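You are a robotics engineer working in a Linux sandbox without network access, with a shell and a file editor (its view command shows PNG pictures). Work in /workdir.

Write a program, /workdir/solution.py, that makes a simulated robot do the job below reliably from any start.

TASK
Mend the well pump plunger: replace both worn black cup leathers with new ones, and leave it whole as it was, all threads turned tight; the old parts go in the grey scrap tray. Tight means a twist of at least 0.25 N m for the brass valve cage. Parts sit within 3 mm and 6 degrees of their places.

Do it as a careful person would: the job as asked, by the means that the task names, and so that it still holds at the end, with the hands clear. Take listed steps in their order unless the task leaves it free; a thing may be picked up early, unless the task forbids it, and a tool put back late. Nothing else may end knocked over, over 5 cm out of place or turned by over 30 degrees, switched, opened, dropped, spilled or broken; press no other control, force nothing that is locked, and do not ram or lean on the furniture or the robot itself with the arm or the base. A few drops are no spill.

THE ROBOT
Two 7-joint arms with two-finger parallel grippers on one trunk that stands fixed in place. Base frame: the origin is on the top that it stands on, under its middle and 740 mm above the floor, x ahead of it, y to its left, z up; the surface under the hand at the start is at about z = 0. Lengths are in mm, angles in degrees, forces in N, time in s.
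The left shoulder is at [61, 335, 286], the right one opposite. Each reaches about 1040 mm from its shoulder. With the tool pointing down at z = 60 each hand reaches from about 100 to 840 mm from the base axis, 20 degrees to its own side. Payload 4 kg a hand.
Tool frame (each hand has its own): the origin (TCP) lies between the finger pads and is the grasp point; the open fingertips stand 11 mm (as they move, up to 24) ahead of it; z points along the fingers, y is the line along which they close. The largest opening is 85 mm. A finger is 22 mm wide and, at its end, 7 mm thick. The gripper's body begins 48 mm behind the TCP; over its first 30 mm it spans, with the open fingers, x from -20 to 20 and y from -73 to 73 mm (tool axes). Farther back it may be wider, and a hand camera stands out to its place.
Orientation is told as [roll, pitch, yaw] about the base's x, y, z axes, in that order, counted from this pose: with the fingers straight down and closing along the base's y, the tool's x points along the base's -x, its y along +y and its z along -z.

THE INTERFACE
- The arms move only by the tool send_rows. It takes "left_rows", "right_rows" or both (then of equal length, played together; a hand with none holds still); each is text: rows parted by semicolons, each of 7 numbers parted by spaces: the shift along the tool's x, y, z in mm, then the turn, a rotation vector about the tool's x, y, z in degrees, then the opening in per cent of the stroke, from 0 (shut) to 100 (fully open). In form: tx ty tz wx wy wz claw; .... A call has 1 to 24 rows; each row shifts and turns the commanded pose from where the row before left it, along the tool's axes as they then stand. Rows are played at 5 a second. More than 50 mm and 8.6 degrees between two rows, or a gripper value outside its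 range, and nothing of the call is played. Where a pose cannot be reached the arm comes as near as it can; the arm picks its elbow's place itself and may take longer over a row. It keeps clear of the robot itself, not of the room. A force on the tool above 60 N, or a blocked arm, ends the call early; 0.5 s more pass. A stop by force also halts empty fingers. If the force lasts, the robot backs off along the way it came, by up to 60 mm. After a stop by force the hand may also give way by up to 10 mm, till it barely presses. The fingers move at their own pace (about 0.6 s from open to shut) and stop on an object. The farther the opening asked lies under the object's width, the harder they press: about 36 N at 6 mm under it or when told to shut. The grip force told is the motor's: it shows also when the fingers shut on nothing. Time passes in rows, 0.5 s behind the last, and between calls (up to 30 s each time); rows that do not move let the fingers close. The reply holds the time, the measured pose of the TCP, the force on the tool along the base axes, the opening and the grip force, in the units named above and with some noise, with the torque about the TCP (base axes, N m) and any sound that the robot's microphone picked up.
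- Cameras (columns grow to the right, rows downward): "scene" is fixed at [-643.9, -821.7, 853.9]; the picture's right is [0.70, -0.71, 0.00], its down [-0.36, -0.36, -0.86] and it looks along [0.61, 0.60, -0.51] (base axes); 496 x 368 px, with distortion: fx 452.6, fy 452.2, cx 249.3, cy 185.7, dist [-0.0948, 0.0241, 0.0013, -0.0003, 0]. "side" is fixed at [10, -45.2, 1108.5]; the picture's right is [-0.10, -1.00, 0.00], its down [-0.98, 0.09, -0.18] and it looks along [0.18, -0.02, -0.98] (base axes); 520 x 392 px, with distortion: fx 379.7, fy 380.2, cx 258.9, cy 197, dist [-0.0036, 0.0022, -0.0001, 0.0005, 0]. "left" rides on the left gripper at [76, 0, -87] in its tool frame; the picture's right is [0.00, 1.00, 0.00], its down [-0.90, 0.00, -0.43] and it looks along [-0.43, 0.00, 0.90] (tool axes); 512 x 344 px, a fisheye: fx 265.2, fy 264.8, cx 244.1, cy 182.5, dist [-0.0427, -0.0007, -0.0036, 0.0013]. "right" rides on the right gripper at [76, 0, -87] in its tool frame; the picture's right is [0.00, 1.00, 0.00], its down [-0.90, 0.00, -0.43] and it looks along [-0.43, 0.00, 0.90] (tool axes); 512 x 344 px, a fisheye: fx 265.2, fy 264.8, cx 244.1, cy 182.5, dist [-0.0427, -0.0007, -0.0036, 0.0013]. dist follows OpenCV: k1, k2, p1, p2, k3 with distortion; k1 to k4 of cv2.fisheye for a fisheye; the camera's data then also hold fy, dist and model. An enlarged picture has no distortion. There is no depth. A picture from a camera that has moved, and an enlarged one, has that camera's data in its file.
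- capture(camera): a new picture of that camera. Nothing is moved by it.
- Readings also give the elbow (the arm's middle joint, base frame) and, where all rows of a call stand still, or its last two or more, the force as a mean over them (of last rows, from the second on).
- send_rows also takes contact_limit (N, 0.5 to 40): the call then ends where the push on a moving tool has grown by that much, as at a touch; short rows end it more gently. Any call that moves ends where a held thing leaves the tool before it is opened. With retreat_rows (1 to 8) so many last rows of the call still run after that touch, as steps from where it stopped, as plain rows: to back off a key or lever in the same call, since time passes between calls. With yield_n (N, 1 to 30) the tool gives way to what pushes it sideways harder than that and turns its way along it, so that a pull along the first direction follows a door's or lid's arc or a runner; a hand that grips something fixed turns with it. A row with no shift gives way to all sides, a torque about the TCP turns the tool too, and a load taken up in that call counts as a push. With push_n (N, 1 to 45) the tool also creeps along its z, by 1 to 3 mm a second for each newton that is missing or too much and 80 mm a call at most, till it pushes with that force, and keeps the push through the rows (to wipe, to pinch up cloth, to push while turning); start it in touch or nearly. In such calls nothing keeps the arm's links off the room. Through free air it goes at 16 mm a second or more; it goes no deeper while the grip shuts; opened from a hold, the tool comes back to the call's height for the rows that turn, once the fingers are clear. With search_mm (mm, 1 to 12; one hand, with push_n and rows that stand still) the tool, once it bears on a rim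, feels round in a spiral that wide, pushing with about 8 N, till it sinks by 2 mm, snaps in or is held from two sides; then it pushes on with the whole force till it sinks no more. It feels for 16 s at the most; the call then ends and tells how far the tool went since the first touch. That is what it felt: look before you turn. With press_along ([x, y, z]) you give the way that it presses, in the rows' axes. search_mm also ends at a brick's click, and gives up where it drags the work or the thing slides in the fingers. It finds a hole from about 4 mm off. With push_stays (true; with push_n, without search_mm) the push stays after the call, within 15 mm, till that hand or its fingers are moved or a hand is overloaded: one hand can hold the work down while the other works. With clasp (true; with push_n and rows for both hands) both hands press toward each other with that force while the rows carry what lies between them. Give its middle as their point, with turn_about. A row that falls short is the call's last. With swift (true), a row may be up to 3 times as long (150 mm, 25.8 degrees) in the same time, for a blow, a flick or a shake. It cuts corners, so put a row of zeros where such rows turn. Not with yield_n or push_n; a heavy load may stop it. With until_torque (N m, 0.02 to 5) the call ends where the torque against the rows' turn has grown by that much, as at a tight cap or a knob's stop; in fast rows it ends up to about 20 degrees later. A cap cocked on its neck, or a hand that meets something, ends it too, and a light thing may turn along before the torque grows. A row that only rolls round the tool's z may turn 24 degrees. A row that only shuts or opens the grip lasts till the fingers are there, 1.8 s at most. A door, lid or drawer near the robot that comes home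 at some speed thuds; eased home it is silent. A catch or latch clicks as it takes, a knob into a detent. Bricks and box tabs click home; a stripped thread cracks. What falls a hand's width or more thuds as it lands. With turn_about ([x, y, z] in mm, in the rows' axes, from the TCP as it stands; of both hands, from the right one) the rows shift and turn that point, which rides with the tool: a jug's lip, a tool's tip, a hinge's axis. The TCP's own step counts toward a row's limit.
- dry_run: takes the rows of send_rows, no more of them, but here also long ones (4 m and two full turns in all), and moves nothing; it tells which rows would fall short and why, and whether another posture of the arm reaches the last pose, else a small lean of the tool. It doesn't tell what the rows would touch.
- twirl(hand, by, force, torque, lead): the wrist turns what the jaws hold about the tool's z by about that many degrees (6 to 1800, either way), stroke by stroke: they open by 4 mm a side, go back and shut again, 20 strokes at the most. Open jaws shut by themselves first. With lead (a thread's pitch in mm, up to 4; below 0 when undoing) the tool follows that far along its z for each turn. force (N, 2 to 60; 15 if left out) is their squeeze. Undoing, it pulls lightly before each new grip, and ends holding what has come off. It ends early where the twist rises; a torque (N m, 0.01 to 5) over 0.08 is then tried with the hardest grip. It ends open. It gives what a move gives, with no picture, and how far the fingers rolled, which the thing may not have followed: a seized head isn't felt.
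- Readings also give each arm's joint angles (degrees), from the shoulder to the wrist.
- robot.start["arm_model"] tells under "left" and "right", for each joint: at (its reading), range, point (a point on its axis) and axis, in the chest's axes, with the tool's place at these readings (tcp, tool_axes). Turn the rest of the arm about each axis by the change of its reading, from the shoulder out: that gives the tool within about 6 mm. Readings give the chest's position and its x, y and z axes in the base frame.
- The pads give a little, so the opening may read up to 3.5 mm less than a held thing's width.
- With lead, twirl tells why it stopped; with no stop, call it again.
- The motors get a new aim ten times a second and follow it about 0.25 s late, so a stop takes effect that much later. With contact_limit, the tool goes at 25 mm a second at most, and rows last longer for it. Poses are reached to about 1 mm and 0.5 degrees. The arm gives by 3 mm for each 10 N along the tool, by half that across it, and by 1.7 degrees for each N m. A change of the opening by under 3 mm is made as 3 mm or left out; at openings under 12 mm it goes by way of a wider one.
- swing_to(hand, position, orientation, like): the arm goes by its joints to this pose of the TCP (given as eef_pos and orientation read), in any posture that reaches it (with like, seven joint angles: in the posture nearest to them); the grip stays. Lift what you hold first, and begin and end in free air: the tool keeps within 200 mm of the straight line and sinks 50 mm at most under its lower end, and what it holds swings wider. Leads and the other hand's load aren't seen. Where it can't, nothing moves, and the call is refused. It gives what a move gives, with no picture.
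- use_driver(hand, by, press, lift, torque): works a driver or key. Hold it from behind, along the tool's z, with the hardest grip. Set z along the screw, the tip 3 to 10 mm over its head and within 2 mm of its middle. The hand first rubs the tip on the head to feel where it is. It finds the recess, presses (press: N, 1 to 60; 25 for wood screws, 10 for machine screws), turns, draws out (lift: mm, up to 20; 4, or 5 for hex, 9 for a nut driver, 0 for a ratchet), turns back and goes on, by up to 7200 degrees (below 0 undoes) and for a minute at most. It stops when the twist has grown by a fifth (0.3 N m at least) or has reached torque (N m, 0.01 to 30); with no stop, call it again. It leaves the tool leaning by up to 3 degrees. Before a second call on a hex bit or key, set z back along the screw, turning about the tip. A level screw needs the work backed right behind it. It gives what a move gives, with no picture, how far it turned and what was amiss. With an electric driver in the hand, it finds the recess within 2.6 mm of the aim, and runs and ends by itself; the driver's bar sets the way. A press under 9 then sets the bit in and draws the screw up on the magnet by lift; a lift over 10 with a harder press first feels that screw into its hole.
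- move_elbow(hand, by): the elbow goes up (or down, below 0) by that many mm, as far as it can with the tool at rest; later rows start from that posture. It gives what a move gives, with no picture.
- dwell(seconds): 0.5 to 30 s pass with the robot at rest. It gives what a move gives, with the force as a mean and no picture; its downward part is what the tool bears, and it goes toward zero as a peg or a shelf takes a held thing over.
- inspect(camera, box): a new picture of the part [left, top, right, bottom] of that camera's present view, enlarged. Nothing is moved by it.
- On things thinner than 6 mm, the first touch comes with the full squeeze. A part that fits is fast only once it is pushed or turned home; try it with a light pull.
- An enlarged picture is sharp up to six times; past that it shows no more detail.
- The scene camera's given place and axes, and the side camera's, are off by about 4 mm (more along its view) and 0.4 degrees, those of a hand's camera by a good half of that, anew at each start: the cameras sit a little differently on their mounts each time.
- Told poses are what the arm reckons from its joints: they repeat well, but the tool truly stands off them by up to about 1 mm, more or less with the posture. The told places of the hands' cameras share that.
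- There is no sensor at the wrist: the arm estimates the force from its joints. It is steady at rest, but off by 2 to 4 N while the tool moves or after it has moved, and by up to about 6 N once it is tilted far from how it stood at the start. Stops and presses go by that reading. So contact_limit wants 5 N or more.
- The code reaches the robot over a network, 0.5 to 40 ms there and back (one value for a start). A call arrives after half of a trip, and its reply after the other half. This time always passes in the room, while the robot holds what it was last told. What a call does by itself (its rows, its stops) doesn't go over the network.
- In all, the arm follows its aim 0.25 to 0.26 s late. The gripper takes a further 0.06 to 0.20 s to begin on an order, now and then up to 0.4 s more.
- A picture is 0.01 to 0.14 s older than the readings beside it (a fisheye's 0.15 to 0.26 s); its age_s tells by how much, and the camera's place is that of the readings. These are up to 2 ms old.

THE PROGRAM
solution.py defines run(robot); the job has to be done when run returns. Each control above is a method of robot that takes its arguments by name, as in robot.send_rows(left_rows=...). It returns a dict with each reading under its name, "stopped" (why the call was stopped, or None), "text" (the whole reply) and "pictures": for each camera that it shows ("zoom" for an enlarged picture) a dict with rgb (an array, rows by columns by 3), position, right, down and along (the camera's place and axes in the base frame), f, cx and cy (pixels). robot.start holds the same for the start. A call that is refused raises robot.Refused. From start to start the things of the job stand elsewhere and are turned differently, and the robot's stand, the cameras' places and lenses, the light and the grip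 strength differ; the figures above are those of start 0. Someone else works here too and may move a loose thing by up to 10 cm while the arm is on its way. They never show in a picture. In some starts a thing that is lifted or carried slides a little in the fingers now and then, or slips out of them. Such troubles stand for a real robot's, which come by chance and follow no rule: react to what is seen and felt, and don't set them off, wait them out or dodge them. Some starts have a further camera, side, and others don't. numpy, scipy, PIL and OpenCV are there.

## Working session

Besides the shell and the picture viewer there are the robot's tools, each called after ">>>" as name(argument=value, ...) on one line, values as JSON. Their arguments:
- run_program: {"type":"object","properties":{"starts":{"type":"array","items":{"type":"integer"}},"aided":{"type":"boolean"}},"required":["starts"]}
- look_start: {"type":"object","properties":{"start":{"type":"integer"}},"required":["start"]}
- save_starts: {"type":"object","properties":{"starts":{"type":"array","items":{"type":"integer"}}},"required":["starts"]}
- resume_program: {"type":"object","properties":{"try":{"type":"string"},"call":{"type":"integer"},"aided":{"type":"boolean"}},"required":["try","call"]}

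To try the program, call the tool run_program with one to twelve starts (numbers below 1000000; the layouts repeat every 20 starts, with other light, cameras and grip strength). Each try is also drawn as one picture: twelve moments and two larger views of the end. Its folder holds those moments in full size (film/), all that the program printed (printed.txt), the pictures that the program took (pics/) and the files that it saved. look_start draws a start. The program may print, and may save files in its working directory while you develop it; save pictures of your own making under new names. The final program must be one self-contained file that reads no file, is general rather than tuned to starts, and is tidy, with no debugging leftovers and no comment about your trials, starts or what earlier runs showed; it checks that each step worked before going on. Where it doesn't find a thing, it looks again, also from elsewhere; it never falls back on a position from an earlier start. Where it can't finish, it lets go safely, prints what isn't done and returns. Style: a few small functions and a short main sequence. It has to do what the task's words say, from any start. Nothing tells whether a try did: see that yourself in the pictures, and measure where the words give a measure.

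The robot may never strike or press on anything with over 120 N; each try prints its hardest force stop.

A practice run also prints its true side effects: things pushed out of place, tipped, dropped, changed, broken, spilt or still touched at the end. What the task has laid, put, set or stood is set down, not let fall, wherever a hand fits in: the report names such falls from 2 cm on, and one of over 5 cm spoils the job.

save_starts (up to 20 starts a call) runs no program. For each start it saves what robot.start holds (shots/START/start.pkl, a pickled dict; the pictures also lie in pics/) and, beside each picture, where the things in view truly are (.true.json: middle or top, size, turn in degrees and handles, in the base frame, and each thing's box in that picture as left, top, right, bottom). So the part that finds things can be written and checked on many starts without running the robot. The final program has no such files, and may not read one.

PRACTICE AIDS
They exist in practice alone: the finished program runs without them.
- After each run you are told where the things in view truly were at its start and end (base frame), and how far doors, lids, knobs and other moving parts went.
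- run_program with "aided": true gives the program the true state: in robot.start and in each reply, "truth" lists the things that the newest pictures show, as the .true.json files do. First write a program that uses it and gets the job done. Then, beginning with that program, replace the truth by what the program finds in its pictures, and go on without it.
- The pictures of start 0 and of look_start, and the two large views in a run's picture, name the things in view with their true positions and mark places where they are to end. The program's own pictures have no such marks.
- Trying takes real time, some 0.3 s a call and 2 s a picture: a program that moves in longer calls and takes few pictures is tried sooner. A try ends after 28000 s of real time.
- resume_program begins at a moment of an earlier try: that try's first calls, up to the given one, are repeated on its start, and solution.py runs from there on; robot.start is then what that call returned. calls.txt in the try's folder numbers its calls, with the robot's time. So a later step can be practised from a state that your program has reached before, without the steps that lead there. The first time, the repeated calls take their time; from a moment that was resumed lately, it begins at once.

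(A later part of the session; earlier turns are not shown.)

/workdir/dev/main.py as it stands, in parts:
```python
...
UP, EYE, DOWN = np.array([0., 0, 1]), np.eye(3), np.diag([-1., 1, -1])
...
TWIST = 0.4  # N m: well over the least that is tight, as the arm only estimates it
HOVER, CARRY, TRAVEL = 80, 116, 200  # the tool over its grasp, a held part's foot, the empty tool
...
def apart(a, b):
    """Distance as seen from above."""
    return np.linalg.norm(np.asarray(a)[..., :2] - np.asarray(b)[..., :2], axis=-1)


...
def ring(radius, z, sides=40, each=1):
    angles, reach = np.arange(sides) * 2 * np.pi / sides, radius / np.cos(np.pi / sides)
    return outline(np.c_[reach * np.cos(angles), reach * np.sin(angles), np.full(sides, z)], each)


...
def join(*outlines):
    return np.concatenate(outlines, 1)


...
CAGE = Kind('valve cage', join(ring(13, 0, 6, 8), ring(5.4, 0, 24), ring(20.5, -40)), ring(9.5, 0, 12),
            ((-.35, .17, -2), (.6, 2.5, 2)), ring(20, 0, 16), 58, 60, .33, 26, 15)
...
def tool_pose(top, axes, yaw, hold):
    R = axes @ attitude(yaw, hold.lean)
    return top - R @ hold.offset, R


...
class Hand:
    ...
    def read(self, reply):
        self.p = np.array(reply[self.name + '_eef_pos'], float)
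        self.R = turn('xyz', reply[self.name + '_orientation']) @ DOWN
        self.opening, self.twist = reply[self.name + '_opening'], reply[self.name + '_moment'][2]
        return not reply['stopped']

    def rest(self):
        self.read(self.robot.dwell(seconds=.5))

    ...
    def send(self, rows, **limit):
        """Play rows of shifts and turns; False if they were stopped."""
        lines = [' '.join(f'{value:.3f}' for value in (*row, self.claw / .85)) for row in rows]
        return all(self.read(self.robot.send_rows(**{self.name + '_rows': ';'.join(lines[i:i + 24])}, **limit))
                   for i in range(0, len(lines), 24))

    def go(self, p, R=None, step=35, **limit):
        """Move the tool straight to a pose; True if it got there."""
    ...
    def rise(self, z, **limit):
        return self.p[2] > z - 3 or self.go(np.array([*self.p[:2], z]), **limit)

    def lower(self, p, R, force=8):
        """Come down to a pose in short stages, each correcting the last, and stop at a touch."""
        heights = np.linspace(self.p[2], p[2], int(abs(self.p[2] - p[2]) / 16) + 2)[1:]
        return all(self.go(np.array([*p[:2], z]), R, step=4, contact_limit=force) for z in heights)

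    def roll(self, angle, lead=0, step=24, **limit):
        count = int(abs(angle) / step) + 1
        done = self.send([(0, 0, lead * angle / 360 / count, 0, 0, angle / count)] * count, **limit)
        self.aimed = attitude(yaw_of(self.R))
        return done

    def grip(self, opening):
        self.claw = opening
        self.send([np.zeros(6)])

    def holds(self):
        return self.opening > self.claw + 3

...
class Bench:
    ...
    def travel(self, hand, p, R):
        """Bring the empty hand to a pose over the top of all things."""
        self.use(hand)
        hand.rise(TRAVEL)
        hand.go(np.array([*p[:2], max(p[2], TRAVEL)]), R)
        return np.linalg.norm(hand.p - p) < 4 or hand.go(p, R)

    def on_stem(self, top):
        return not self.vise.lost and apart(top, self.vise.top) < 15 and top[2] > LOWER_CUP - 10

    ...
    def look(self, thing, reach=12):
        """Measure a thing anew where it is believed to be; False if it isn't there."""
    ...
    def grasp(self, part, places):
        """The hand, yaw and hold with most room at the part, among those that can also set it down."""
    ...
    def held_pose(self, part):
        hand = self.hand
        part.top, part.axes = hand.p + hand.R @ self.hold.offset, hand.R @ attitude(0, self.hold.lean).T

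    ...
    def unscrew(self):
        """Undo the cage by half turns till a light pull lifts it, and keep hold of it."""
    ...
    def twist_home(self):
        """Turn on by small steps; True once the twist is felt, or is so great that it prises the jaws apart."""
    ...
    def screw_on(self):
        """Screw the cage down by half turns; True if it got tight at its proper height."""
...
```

```bash
cd /workdir && cat > dev/ed.py <<'EOF'
class Ed:
    def __init__(s,f='/workdir/dev/main.py'): s.f=f; s.s=open(f).read()
    def rep(s,a,b,n=1):
        assert s.s.count(a)==n,(s.s.count(a),a)
        s.s=s.s.replace(a,b)
    def block(s,start,end,new):
        i=s.s.index(start); j=s.s.index(end,i) if end else len(s.s)
        s.s=s.s[:i]+new+s.s[j:]
    def save(s): open(s.f,'w').write(s.s)
EOF
python3 - <<'EOF'
import sys; sys.path.insert(0,'/workdir/dev')
from ed import Ed
e=Ed()
e.rep("17, 0, .45, 50.8, 15)","17, 0, .4, 50.8, 15)")
e.rep("join(ring(25.2, -2), ring(11.6, -13))","join(ring(25.2, -2), ring(11.2, -15))")
e.rep("ring(12.7, 0), ring(11.5, -1)), ring(16.5, 0, 12),","ring(12.7, 0), ring(11.5, -1), ring(20.4, -24, 20)), ring(16.5, 0, 12),")
e.rep("24, 0, .45, 40.7, 8)","24, 0, .38, 40.7, 8)")
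e.rep("58, 60, .33, 26, 15)","58, 60, .38, 26, 15)")
e.rep("ring(45, -30, 12), ((-.4, -.16, -1.6), (-.12, -.02, .4))","ring(54, -15, 16), ((-.4, -.16, -1.6), (-.1, -.01, .4))")
e.rep("TWIST = 0.4  # N m: well over the least that is tight, as the arm only estimates it","TWIST = 0.6  # N m: well over the least that is tight, as the arm only estimates it")
e.block("    def take(self, part, places):","    def held_pose(",'''    def still_there(self, part):
        believed = part.top
        return self.look(part) and apart(believed, part.top) < 10

    def take(self, part, places):
        """Look at a part on the way down to it, grip it and lift it; False if it has to be tried again."""
        hand, yaw, self.hold = self.grasp(part, places)
        p, R = tool_pose(part.top, part.axes, yaw, self.hold)
        hand.claw, on_stem = part.kind.width + 14, self.on_stem(part.top)
        there = self.travel(hand, p + HOVER * UP, R)
        if there and not self.still_there(part):
            return False
        if there and on_stem and part is self.cage:
            self.unscrew()
        elif there and hand.go(tool_pose(part.top, part.axes, yaw, self.hold)[0] + 28 * UP, R):
            if not (on_stem or self.still_there(part)):
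                return False
            if hand.lower(*tool_pose(part.top, part.axes, yaw, self.hold)):
                hand.grip(part.kind.width - 9)
        guard = dict(step=5, contact_limit=20) if on_stem else dict(step=20)
        if hand.holds() and hand.rise(hand.p[2] + CARRY - part.top[2] + part.kind.tall, **guard):
            self.held, part.lost = part, True
            return True
        part.lost = hand.claw < part.kind.width and not hand.holds()
        self.misses.append((hand, yaw))
        hand.grip(part.kind.width + 14)
        return False

''')
e.rep('''            hand.lower(p - 10 * UP, R, force=6)
        return hand.holds() and hand.p[2] < highest and apart(hand.p, p) < 5''','''            hand.lower(p - 10 * UP, R, force=6)
            if hand.holds() and hand.p[2] > highest and self.on_stem(top):
                hand.send([np.zeros(6)] * 3, push_n=10, search_mm=3, press_along=(-hand.R[2]).tolist())
        return hand.holds() and hand.p[2] < highest and apart(hand.p, p) < 7''')
e.rep('''                    hand.go(hand.p + 4 * UP)
                    if hand.p[2] > z + 2:''','''                    hand.go(hand.p + 9 * UP, step=3, contact_limit=15)
                    if hand.p[2] > z + 4.5:''')
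e.block("    def twist_home(self):","    def screw_on(",'''    def twist_home(self):
        """Turn on by small steps; True once the twist is felt, or is so great that it prises the jaws apart."""
        hand = self.hand
        for _ in range(10):
            hand.roll(2)
            hand.rest()
            if hand.twist - hand.slack > (TWIST if hand.opening < CAGE.width + 1 else TWIST / 3):
                return True
        return False

''')
e.save()
EOF
cat dev/main.py dev/log.py > solution.py && python3 -c "import solution" && rm -f log.txt
```

```text
(no output)
```

>>> run_program(starts=[44,49,50,51,52,53,54,55,56,57,58,59], aided=true)

```text
start 44: the program ran to its end; ended at 658 s after 483 calls; force stops 0; side effects: none; picture: runs/013_start44/film.png
truly, at the start (base frame, mm): new tan cup leather middle [284.0, 335.0, 9.0], turned 140.0 degrees; bronze spacer middle [210.0, 0.0, 64.0], turned -90.0 degrees; new tan cup leather middle [162.0, 219.0, 9.0], turned 127.0 degrees; brass valve cage middle [210.0, 0.0, 109.0], turned -90.0 degrees; worn black cup leather middle [210.0, 0.0, 57.0], turned -90.0 degrees; worn black cup leather middle [210.0, 0.0, 84.0], turned -90.0 degrees; well scrap top [220.0, -250.0, 4.0], turned -90.0 degrees; pump plunger leaflet middle [472.0, -95.0, 133.0], turned -91.0 degrees; pump cylinder middle [610.0, 450.0, 135.0], turned -90.0 degrees
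truly, at the end (base frame, mm): new tan cup leather middle [210.0, 0.0, 56.0], turned -175.0 degrees; bronze spacer middle [210.0, -1.0, 64.0], turned -92.0 degrees; new tan cup leather middle [210.0, 0.0, 84.0], turned -146.0 degrees; brass valve cage middle [210.0, 0.0, 109.0], turned -180.0 degrees; worn black cup leather middle [221.0, -287.0, 13.0], turned -46.0 degrees; worn black cup leather middle [221.0, -214.0, 13.0], turned -105.0 degrees; well scrap top [220.0, -250.0, 4.0], turned -90.0 degrees

start 49: the program ran to its end; ended at 664 s after 518 calls; force stops 0; side effects: none; picture: runs/013_start49/film.png
truly, at the start (base frame, mm): new tan cup leather middle [101.0, 115.0, 9.0], turned 85.0 degrees; bronze spacer middle [210.0, 50.0, 64.0], turned -90.0 degrees; new tan cup leather middle [181.0, 324.0, 9.0], turned 49.0 degrees; brass valve cage middle [210.0, 50.0, 109.0], turned -90.0 degrees; worn black cup leather middle [210.0, 50.0, 57.0], turned -90.0 degrees; worn black cup leather middle [210.0, 50.0, 84.0], turned -90.0 degrees; well scrap top [220.0, -200.0, 4.0], turned -90.0 degrees; pump cylinder middle [610.0, 500.0, 135.0], turned -90.0 degrees; pump plunger leaflet middle [577.0, 167.0, 133.0], turned -85.0 degrees
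truly, at the end (base frame, mm): new tan cup leather middle [209.0, 50.0, 56.0], turned 130.0 degrees; bronze spacer middle [210.0, 50.0, 64.0], turned -148.0 degrees; new tan cup leather middle [210.0, 50.0, 84.0], turned -177.0 degrees; brass valve cage middle [210.0, 50.0, 109.0], turned -178.0 degrees; worn black cup leather middle [221.0, -235.0, 13.0], turned -47.0 degrees; worn black cup leather middle [222.0, -163.0, 13.0], turned -105.0 degrees; well scrap top [220.0, -201.0, 4.0], turned -90.0 degrees

start 50: the program ran to its end; ended at 619 s after 443 calls; force stops 0; side effects: none; picture: runs/013_start50/film.png
truly, at the start (base frame, mm): new tan cup leather middle [122.0, -14.0, 9.0], turned -125.0 degrees; bronze spacer middle [210.0, -50.0, 64.0], turned -90.0 degrees; new tan cup leather middle [174.0, 129.0, 9.0], turned 166.0 degrees; brass valve cage middle [210.0, -50.0, 109.0], turned -90.0 degrees; worn black cup leather middle [210.0, -50.0, 57.0], turned -90.0 degrees; worn black cup leather middle [210.0, -50.0, 84.0], turned -90.0 degrees; well scrap top [220.0, -300.0, 4.0], turned -90.0 degrees; pump plunger leaflet middle [540.0, 54.0, 133.0], turned -70.0 degrees; grey scrap tray middle [220.0, -300.0, 17.0], turned -90.0 degrees; pump cylinder middle [610.0, 400.0, 135.0], turned -90.0 degrees
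truly, at the end (base frame, mm): new tan cup leather middle [210.0, -51.0, 56.0], turned 54.0 degrees; bronze spacer middle [210.0, -51.0, 64.0], turned -90.0 degrees; new tan cup leather middle [211.0, -50.0, 84.0], turned 150.0 degrees; brass valve cage middle [210.0, -50.0, 109.0], turned -178.0 degrees; worn black cup leather middle [223.0, -333.0, 13.0], turned 102.0 degrees; worn black cup leather middle [221.0, -266.0, 13.0], turned -105.0 degrees; well scrap top [220.0, -300.0, 4.0], turned -90.0 degrees

start 51: the program ran to its end; ended at 626 s after 474 calls; force stops 0; side effects: none; picture: runs/013_start51/film.png
truly, at the start (base frame, mm): new tan cup leather middle [282.0, 240.0, 9.0], turned 104.0 degrees; bronze spacer middle [310.0, 100.0, 64.0], turned -90.0 degrees; new tan cup leather middle [391.0, 365.0, 9.0], turned -123.0 degrees; brass valve cage middle [310.0, 100.0, 109.0], turned -90.0 degrees; worn black cup leather middle [310.0, 100.0, 57.0], turned -90.0 degrees; worn black cup leather middle [310.0, 100.0, 84.0], turned -90.0 degrees; well scrap top [320.0, -150.0, 4.0], turned -90.0 degrees; grey scrap tray middle [320.0, -150.0, 17.0], turned -90.0 degrees; pump cylinder middle [710.0, 550.0, 135.0], turned -90.0 degrees; pump plunger leaflet middle [624.0, 183.0, 133.0], turned -77.0 degrees
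truly, at the end (base frame, mm): new tan cup leather middle [311.0, 100.0, 84.0], turned 104.0 degrees; bronze spacer middle [311.0, 100.0, 64.0], turned -90.0 degrees; new tan cup leather middle [310.0, 101.0, 56.0], turned -79.0 degrees; brass valve cage middle [310.0, 100.0, 109.0], turned 122.0 degrees; worn black cup leather middle [322.0, -185.0, 13.0], turned 167.0 degrees; worn black cup leather middle [323.0, -114.0, 13.0], turned -120.0 degrees; well scrap top [320.0, -150.0, 4.0], turned -90.0 degrees

start 52: the program ran to its end; ended at 751 s after 563 calls; force stops 0; side effects: none; picture: runs/013_start52/film.png
truly, at the start (base frame, mm): new tan cup leather middle [371.0, 379.0, 9.0], turned 48.0 degrees; bronze spacer middle [310.0, 0.0, 64.0], turned -90.0 degrees; new tan cup leather middle [213.0, -25.0, 9.0], turned 31.0 degrees; brass valve cage middle [310.0, 0.0, 109.0], turned -90.0 degrees; worn black cup leather middle [310.0, 0.0, 57.0], turned -90.0 degrees; worn black cup leather middle [310.0, 0.0, 84.0], turned -90.0 degrees; well scrap top [320.0, -250.0, 4.0], turned -90.0 degrees; pump plunger leaflet middle [666.0, -93.0, 133.0], turned -98.0 degrees; grey scrap tray middle [320.0, -250.0, 17.0], turned -90.0 degrees
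truly, at the end (base frame, mm): new tan cup leather middle [310.0, 0.0, 84.0], turned -14.0 degrees; bronze spacer middle [310.0, 0.0, 64.0], turned -90.0 degrees; new tan cup leather middle [309.0, 0.0, 56.0], turned 30.0 degrees; brass valve cage middle [310.0, 0.0, 109.0], turned 165.0 degrees; worn black cup leather middle [326.0, -222.0, 13.0], turned -47.0 degrees; worn black cup leather middle [606.0, -264.0, 9.0], turned 127.0 degrees; well scrap top [327.0, -254.0, 4.0], turned -89.0 degrees

start 53: the program ran to its end; ended at 700 s after 567 calls; force stops 0; side effects: none; picture: runs/013_start53/film.png
truly, at the start (base frame, mm): new tan cup leather middle [310.0, 138.0, 9.0], turned -146.0 degrees; bronze spacer middle [260.0, 0.0, 64.0], turned -90.0 degrees; new tan cup leather middle [169.0, 246.0, 9.0], turned 72.0 degrees; brass valve cage middle [260.0, 0.0, 109.0], turned -90.0 degrees; worn black cup leather middle [260.0, 0.0, 57.0], turned -90.0 degrees; worn black cup leather middle [260.0, 0.0, 84.0], turned -90.0 degrees; well scrap top [270.0, -250.0, 4.0], turned -90.0 degrees; pump plunger leaflet middle [515.0, -117.0, 133.0], turned -85.0 degrees; pump cylinder middle [660.0, 450.0, 135.0], turned -90.0 degrees; grey scrap tray middle [270.0, -250.0, 17.0], turned -90.0 degrees
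truly, at the end (base frame, mm): new tan cup leather middle [259.0, 0.0, 56.0], turned 123.0 degrees; bronze spacer middle [260.0, 0.0, 64.0], turned -91.0 degrees; new tan cup leather middle [259.0, 0.0, 84.0], turned 58.0 degrees; brass valve cage middle [260.0, 0.0, 109.0], turned 152.0 degrees; worn black cup leather middle [272.0, -289.0, 13.0], turned -47.0 degrees; worn black cup leather middle [271.0, -215.0, 13.0], turned -105.0 degrees; well scrap top [270.0, -250.0, 4.0], turned -90.0 degrees

start 54: the program ran to its end; ended at 640 s after 472 calls; force stops 0; side effects: none; picture: runs/013_start54/film.png
truly, at the start (base frame, mm): new tan cup leather middle [249.0, 300.0, 9.0], turned -97.0 degrees; bronze spacer middle [160.0, 50.0, 64.0], turned -90.0 degrees; new tan cup leather middle [198.0, 181.0, 9.0], turned -91.0 degrees; brass valve cage middle [160.0, 50.0, 109.0], turned -90.0 degrees; worn black cup leather middle [160.0, 50.0, 57.0], turned -90.0 degrees; worn black cup leather middle [160.0, 50.0, 84.0], turned -90.0 degrees; well scrap top [170.0, -200.0, 4.0], turned -90.0 degrees; pump plunger leaflet middle [483.0, 122.0, 133.0], turned -97.0 degrees; pump cylinder middle [560.0, 500.0, 135.0], turned -90.0 degrees; grey scrap tray middle [170.0, -200.0, 17.0], turned -90.0 degrees
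truly, at the end (base frame, mm): new tan cup leather middle [159.0, 50.0, 84.0], turned -113.0 degrees; bronze spacer middle [160.0, 50.0, 64.0], turned -94.0 degrees; new tan cup leather middle [160.0, 51.0, 56.0], turned -105.0 degrees; brass valve cage middle [160.0, 50.0, 109.0], turned -162.0 degrees; worn black cup leather middle [171.0, -253.0, 13.0], turned 12.0 degrees; worn black cup leather middle [172.0, -165.0, 13.0], turned -111.0 degrees; well scrap top [170.0, -200.0, 4.0], turned -90.0 degrees

start 55: the program ran to its end; ended at 653 s after 474 calls; force stops 0; side effects: none; picture: runs/013_start55/film.png
truly, at the start (base frame, mm): new tan cup leather middle [183.0, 257.0, 9.0], turned -108.0 degrees; bronze spacer middle [160.0, 50.0, 64.0], turned -90.0 degrees; new tan cup leather middle [8.0, 109.0, 9.0], turned 62.0 degrees; brass valve cage middle [160.0, 50.0, 109.0], turned -90.0 degrees; worn black cup leather middle [160.0, 50.0, 57.0], turned -90.0 degrees; worn black cup leather middle [160.0, 50.0, 84.0], turned -90.0 degrees; well scrap top [170.0, -200.0, 4.0], turned -90.0 degrees; pump cylinder middle [560.0, 500.0, 135.0], turned -90.0 degrees; pump plunger leaflet middle [480.0, 82.0, 133.0], turned -75.0 degrees; grey scrap tray middle [170.0, -200.0, 17.0], turned -90.0 degrees
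truly, at the end (base frame, mm): new tan cup leather middle [161.0, 50.0, 56.0], turned -51.0 degrees; bronze spacer middle [160.0, 49.0, 64.0], turned -91.0 degrees; new tan cup leather middle [160.0, 50.0, 84.0], turned 91.0 degrees; brass valve cage middle [160.0, 50.0, 109.0], turned -164.0 degrees; worn black cup leather middle [172.0, -165.0, 13.0], turned -47.0 degrees; worn black cup leather middle [172.0, -237.0, 13.0], turned -45.0 degrees; well scrap top [170.0, -201.0, 4.0], turned -90.0 degrees

start 56: the program ran to its end; ended at 688 s after 508 calls; force stops 0; side effects: none; picture: runs/013_start56/film.png
truly, at the start (base frame, mm): new tan cup leather middle [276.0, 34.0, 9.0], turned -126.0 degrees; bronze spacer middle [310.0, -100.0, 64.0], turned -90.0 degrees; new tan cup leather middle [312.0, 127.0, 9.0], turned -40.0 degrees; brass valve cage middle [310.0, -100.0, 109.0], turned -90.0 degrees; worn black cup leather middle [310.0, -100.0, 57.0], turned -90.0 degrees; worn black cup leather middle [310.0, -100.0, 84.0], turned -90.0 degrees; well scrap top [320.0, -350.0, 4.0], turned -90.0 degrees; pump plunger leaflet middle [571.0, -14.0, 133.0], turned -86.0 degrees; grey scrap tray middle [320.0, -350.0, 17.0], turned -90.0 degrees; pump cylinder middle [710.0, 350.0, 135.0], turned -90.0 degrees; tallow crock middle [700.0, -560.0, 36.0], turned -90.0 degrees
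truly, at the end (base frame, mm): new tan cup leather middle [310.0, -100.0, 56.0], turned 151.0 degrees; bronze spacer middle [309.0, -100.0, 64.0], turned -90.0 degrees; new tan cup leather middle [310.0, -100.0, 84.0], turned -56.0 degrees; brass valve cage middle [310.0, -100.0, 109.0], turned 106.0 degrees; worn black cup leather middle [320.0, -312.0, 13.0], turned -47.0 degrees; worn black cup leather middle [320.0, -382.0, 13.0], turned -135.0 degrees; well scrap top [320.0, -350.0, 4.0], turned -90.0 degrees

start 57: the program ran to its end; ended at 627 s after 450 calls; force stops 0; side effects: none; picture: runs/013_start57/film.png
truly, at the start (base frame, mm): new tan cup leather middle [419.0, 353.0, 9.0], turned -180.0 degrees; bronze spacer middle [310.0, 50.0, 64.0], turned -90.0 degrees; new tan cup leather middle [263.0, 224.0, 9.0], turned -56.0 degrees; brass valve cage middle [310.0, 50.0, 109.0], turned -90.0 degrees; worn black cup leather middle [310.0, 50.0, 57.0], turned -90.0 degrees; worn black cup leather middle [310.0, 50.0, 84.0], turned -90.0 degrees; well scrap top [320.0, -200.0, 4.0], turned -90.0 degrees; grey scrap tray middle [320.0, -200.0, 17.0], turned -90.0 degrees; pump plunger leaflet middle [628.0, 97.0, 133.0], turned -96.0 degrees
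truly, at the end (base frame, mm): new tan cup leather middle [310.0, 51.0, 56.0], turned -160.0 degrees; bronze spacer middle [310.0, 51.0, 64.0], turned -134.0 degrees; new tan cup leather middle [310.0, 50.0, 84.0], turned -71.0 degrees; brass valve cage middle [310.0, 50.0, 109.0], turned 109.0 degrees; worn black cup leather middle [320.0, -235.0, 13.0], turned 167.0 degrees; worn black cup leather middle [322.0, -164.0, 13.0], turned -120.0 degrees; well scrap top [320.0, -200.0, 4.0], turned -90.0 degrees

start 58: the program ran to its end; ended at 626 s after 447 calls; force stops 0; side effects: none; picture: runs/013_start58/film.png
truly, at the start (base frame, mm): new tan cup leather middle [135.0, 160.0, 9.0], turned -172.0 degrees; bronze spacer middle [160.0, 50.0, 64.0], turned -90.0 degrees; new tan cup leather middle [180.0, 275.0, 9.0], turned -43.0 degrees; brass valve cage middle [160.0, 50.0, 109.0], turned -90.0 degrees; worn black cup leather middle [160.0, 50.0, 57.0], turned -90.0 degrees; worn black cup leather middle [160.0, 50.0, 84.0], turned -90.0 degrees; well scrap top [170.0, -200.0, 4.0], turned -90.0 degrees; pump cylinder middle [560.0, 500.0, 135.0], turned -90.0 degrees; pump plunger leaflet middle [530.0, 7.0, 133.0], turned -81.0 degrees
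truly, at the end (base frame, mm): new tan cup leather middle [160.0, 50.0, 56.0], turned -97.0 degrees; bronze spacer middle [160.0, 51.0, 64.0], turned -90.0 degrees; new tan cup leather middle [160.0, 49.0, 84.0], turned -14.0 degrees; brass valve cage middle [160.0, 50.0, 109.0], turned 154.0 degrees; worn black cup leather middle [172.0, -238.0, 13.0], turned 13.0 degrees; worn black cup leather middle [172.0, -164.0, 13.0], turned -105.0 degrees; well scrap top [170.0, -200.0, 4.0], turned -90.0 degrees

start 59: the program ran to its end; ended at 704 s after 553 calls; force stops 0; side effects: none; picture: runs/013_start59/film.png
truly, at the start (base frame, mm): new tan cup leather middle [201.0, -34.0, 9.0], turned 7.0 degrees; bronze spacer middle [310.0, 0.0, 64.0], turned -90.0 degrees; new tan cup leather middle [222.0, 210.0, 9.0], turned -10.0 degrees; brass valve cage middle [310.0, 0.0, 109.0], turned -90.0 degrees; worn black cup leather middle [310.0, 0.0, 57.0], turned -90.0 degrees; worn black cup leather middle [310.0, 0.0, 84.0], turned -90.0 degrees; well scrap top [320.0, -250.0, 4.0], turned -90.0 degrees; pump plunger leaflet middle [633.0, 68.0, 133.0], turned -75.0 degrees; grey scrap tray middle [320.0, -250.0, 17.0], turned -90.0 degrees; pump cylinder middle [710.0, 450.0, 135.0], turned -90.0 degrees
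truly, at the end (base frame, mm): new tan cup leather middle [310.0, 1.0, 56.0], turned -23.0 degrees; bronze spacer middle [310.0, 0.0, 64.0], turned -90.0 degrees; new tan cup leather middle [311.0, 0.0, 84.0], turned -41.0 degrees; brass valve cage middle [310.0, 0.0, 109.0], turned -71.0 degrees; worn black cup leather middle [323.0, -216.0, 13.0], turned -46.0 degrees; worn black cup leather middle [319.0, -288.0, 13.0], turned 44.0 degrees; well scrap top [320.0, -250.0, 4.0], turned -90.0 degrees
```

```bash
cd /workdir && ls runs | tail -20 && cat dev/brief.sh && cat dev/log.py && wc -l dev/main.py
```

```text
012_start41
012_start42
012_start43
012_start44
012_start45
012_start46
012_start47
012_start48
013_start44
013_start49
013_start50
013_start51
013_start52
013_start53
013_start54
013_start55
013_start56
013_start57
013_start58
013_start59
#!/bin/bash
f=$1/log.txt; [ -f $f ] || f=$1/printed.txt
grep -E '^==|^  ->|fit |REFUSED|not mended|Error|OVER|\["|\[.(stopped|heard|left h|right h)' $f | sed -e 's/np.float64//g' -e 's/ axis=\[0.0, 0.0, 1.0\]//' -e 's/ F=.*q=\[[^]]*\]//' -e 's/ cpu=.*//' -e 's/; the commanded pose.*//' | cut -c1-${2:-190}


# ================= development logging (not part of the final program)
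import time as _time, traceback as _tb, sys as _sys
_out=open('log.txt','w'); _print=print
def print(*a):
    _print(*a,file=_out,flush=True)
    if a and 'not mended' in str(a[0]): _print(*a)
class _Over(BaseException): pass
def _r(v,n=1): return np.round(np.asarray(v,float),n).tolist()
def _where():
    f=_sys._getframe(2); names=[]
    while f and len(names)<7:
        n=f.f_code.co_name
        if n not in ('<genexpr>','send','rest','call','run','_main','<lambda>','wrapped'): names.append(n)
        if n=='run': break
        f=f.f_back
    return '<'.join(names[:3])
class _Proxy:
    def __init__(s,robot): s._r=robot; s.start=robot.start; s.Refused=robot.Refused; s.n=0; s.hand='left'; s.known={}; s.t=0; s.truth(robot.start)
    def truth(s,r):
        by={}
        for t in r.get('truth',[]) or []:
            if 'centre' in t: by.setdefault(t['name'],[]).append((t['centre'],t['yaw'],t['tilt']))
        for k,v in by.items():
            fresh=[x for x in v if x not in s.known.get(k,[])]
            if fresh: print('        TRUTH',k,fresh); s.known[k]=v+[x for x in s.known.get(k,[]) if x not in v][:max(0,(2 if 'leather' in k else 1)-len(v))]
    def __getattr__(s,name):
        def call(**kw):
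            where=_where()
            try: r=getattr(s._r,name)(**kw)
            except s._r.Refused as ex:
                print('REFUSED',name,kw,ex); raise
            s.n+=1
            for h in ('left','right'):
                if h+'_rows' in kw or kw.get('hand')==h or kw.get('camera')==h: s.hand=h
            h=s.hand
            if name in ('capture','inspect'): print(f'{s.n:4d} {h[0]} {name} {where}')
            elif name=='dwell' and 'twist_home' not in where: pass
            else:
                g=lambda k:r[h+'_'+k]
                extra=[l[:130] for l in r['text'].split('\n') if not l.startswith(('left_','right_','t:','chest','left joints','right joints','stops so far'))]
                print(f"{s.n:4d} {h[0]} {where:28s} t={r['t']} p={g('eef_pos')} o={g('orientation')} F={g('wrist_force')} M={g('moment')} w={g('opening')} q={[round(v) for v in g('joint angles')]} {extra or ''}")
            s.truth(r)
            if r.get('t',0)>1100: raise _Over()
            return r
        return call
_fit=Picture.fit
def _fit2(self,thing,shifts,turns,*a,**k):
    t=_time.process_time(); score,seen=_fit(self,thing,shifts,turns,*a,**k)
    tint=np.median(self.sample(self.tints,*self.project((seen.top+thing.kind.skin[0]@seen.axes.T)[None]))[0],0)
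    print(f"       fit {thing.kind.name} from {_r(thing.top)} -> {_r(seen.top)} yaw={yaw_of(seen.axes):.1f} axis={_r(seen.axes[:,2],2)} score={score:.2f} tint={_r(tint,2)} cpu={_time.process_time()-t:.1f}")
    return score,seen
Picture.fit=_fit2
def _trace(name,show):
    inner=getattr(Bench,name)
    def wrapped(self,*a,**k):
        if name in ('move','find'): print('==',name,a[0].kind.name)
        out=inner(self,*a,**k); print('  ->',name,show(self,out)); return out
    setattr(Bench,name,wrapped)
_trace('move',lambda s,o:'done'); _trace('find',lambda s,o:'found'); _trace('take',lambda s,o:o); _trace('put',lambda s,o:o); _trace('set_down',lambda s,o:o)
_trace('grasp',lambda s,o:(o[0].name,o[1],o[2].lean)); _trace('look_in_hand',lambda s,o:(round(s.hold.lean,1),_r(s.hold.offset,2)))
_trace('screw_on',lambda s,o:o); _trace('twist_home',lambda s,o:(o,s.hand.twist,s.hand.slack,s.hand.opening)); _trace('check_scrap',lambda s,o:[(_r(p.top),bool(s.in_tray(p.top))) for p in s.old])
_trace('calibrate',lambda s,o:(_r(s.hand.stem,2),_r(s.hand.mount_error,2),_r(s.hand.table_tint,2)))
_main=run
def run(robot):
    try: _main(_Proxy(robot))
    except _Over: _print('OVER TIME')
    except Exception: print(_tb.format_exc()); raise
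734 dev/main.py
```

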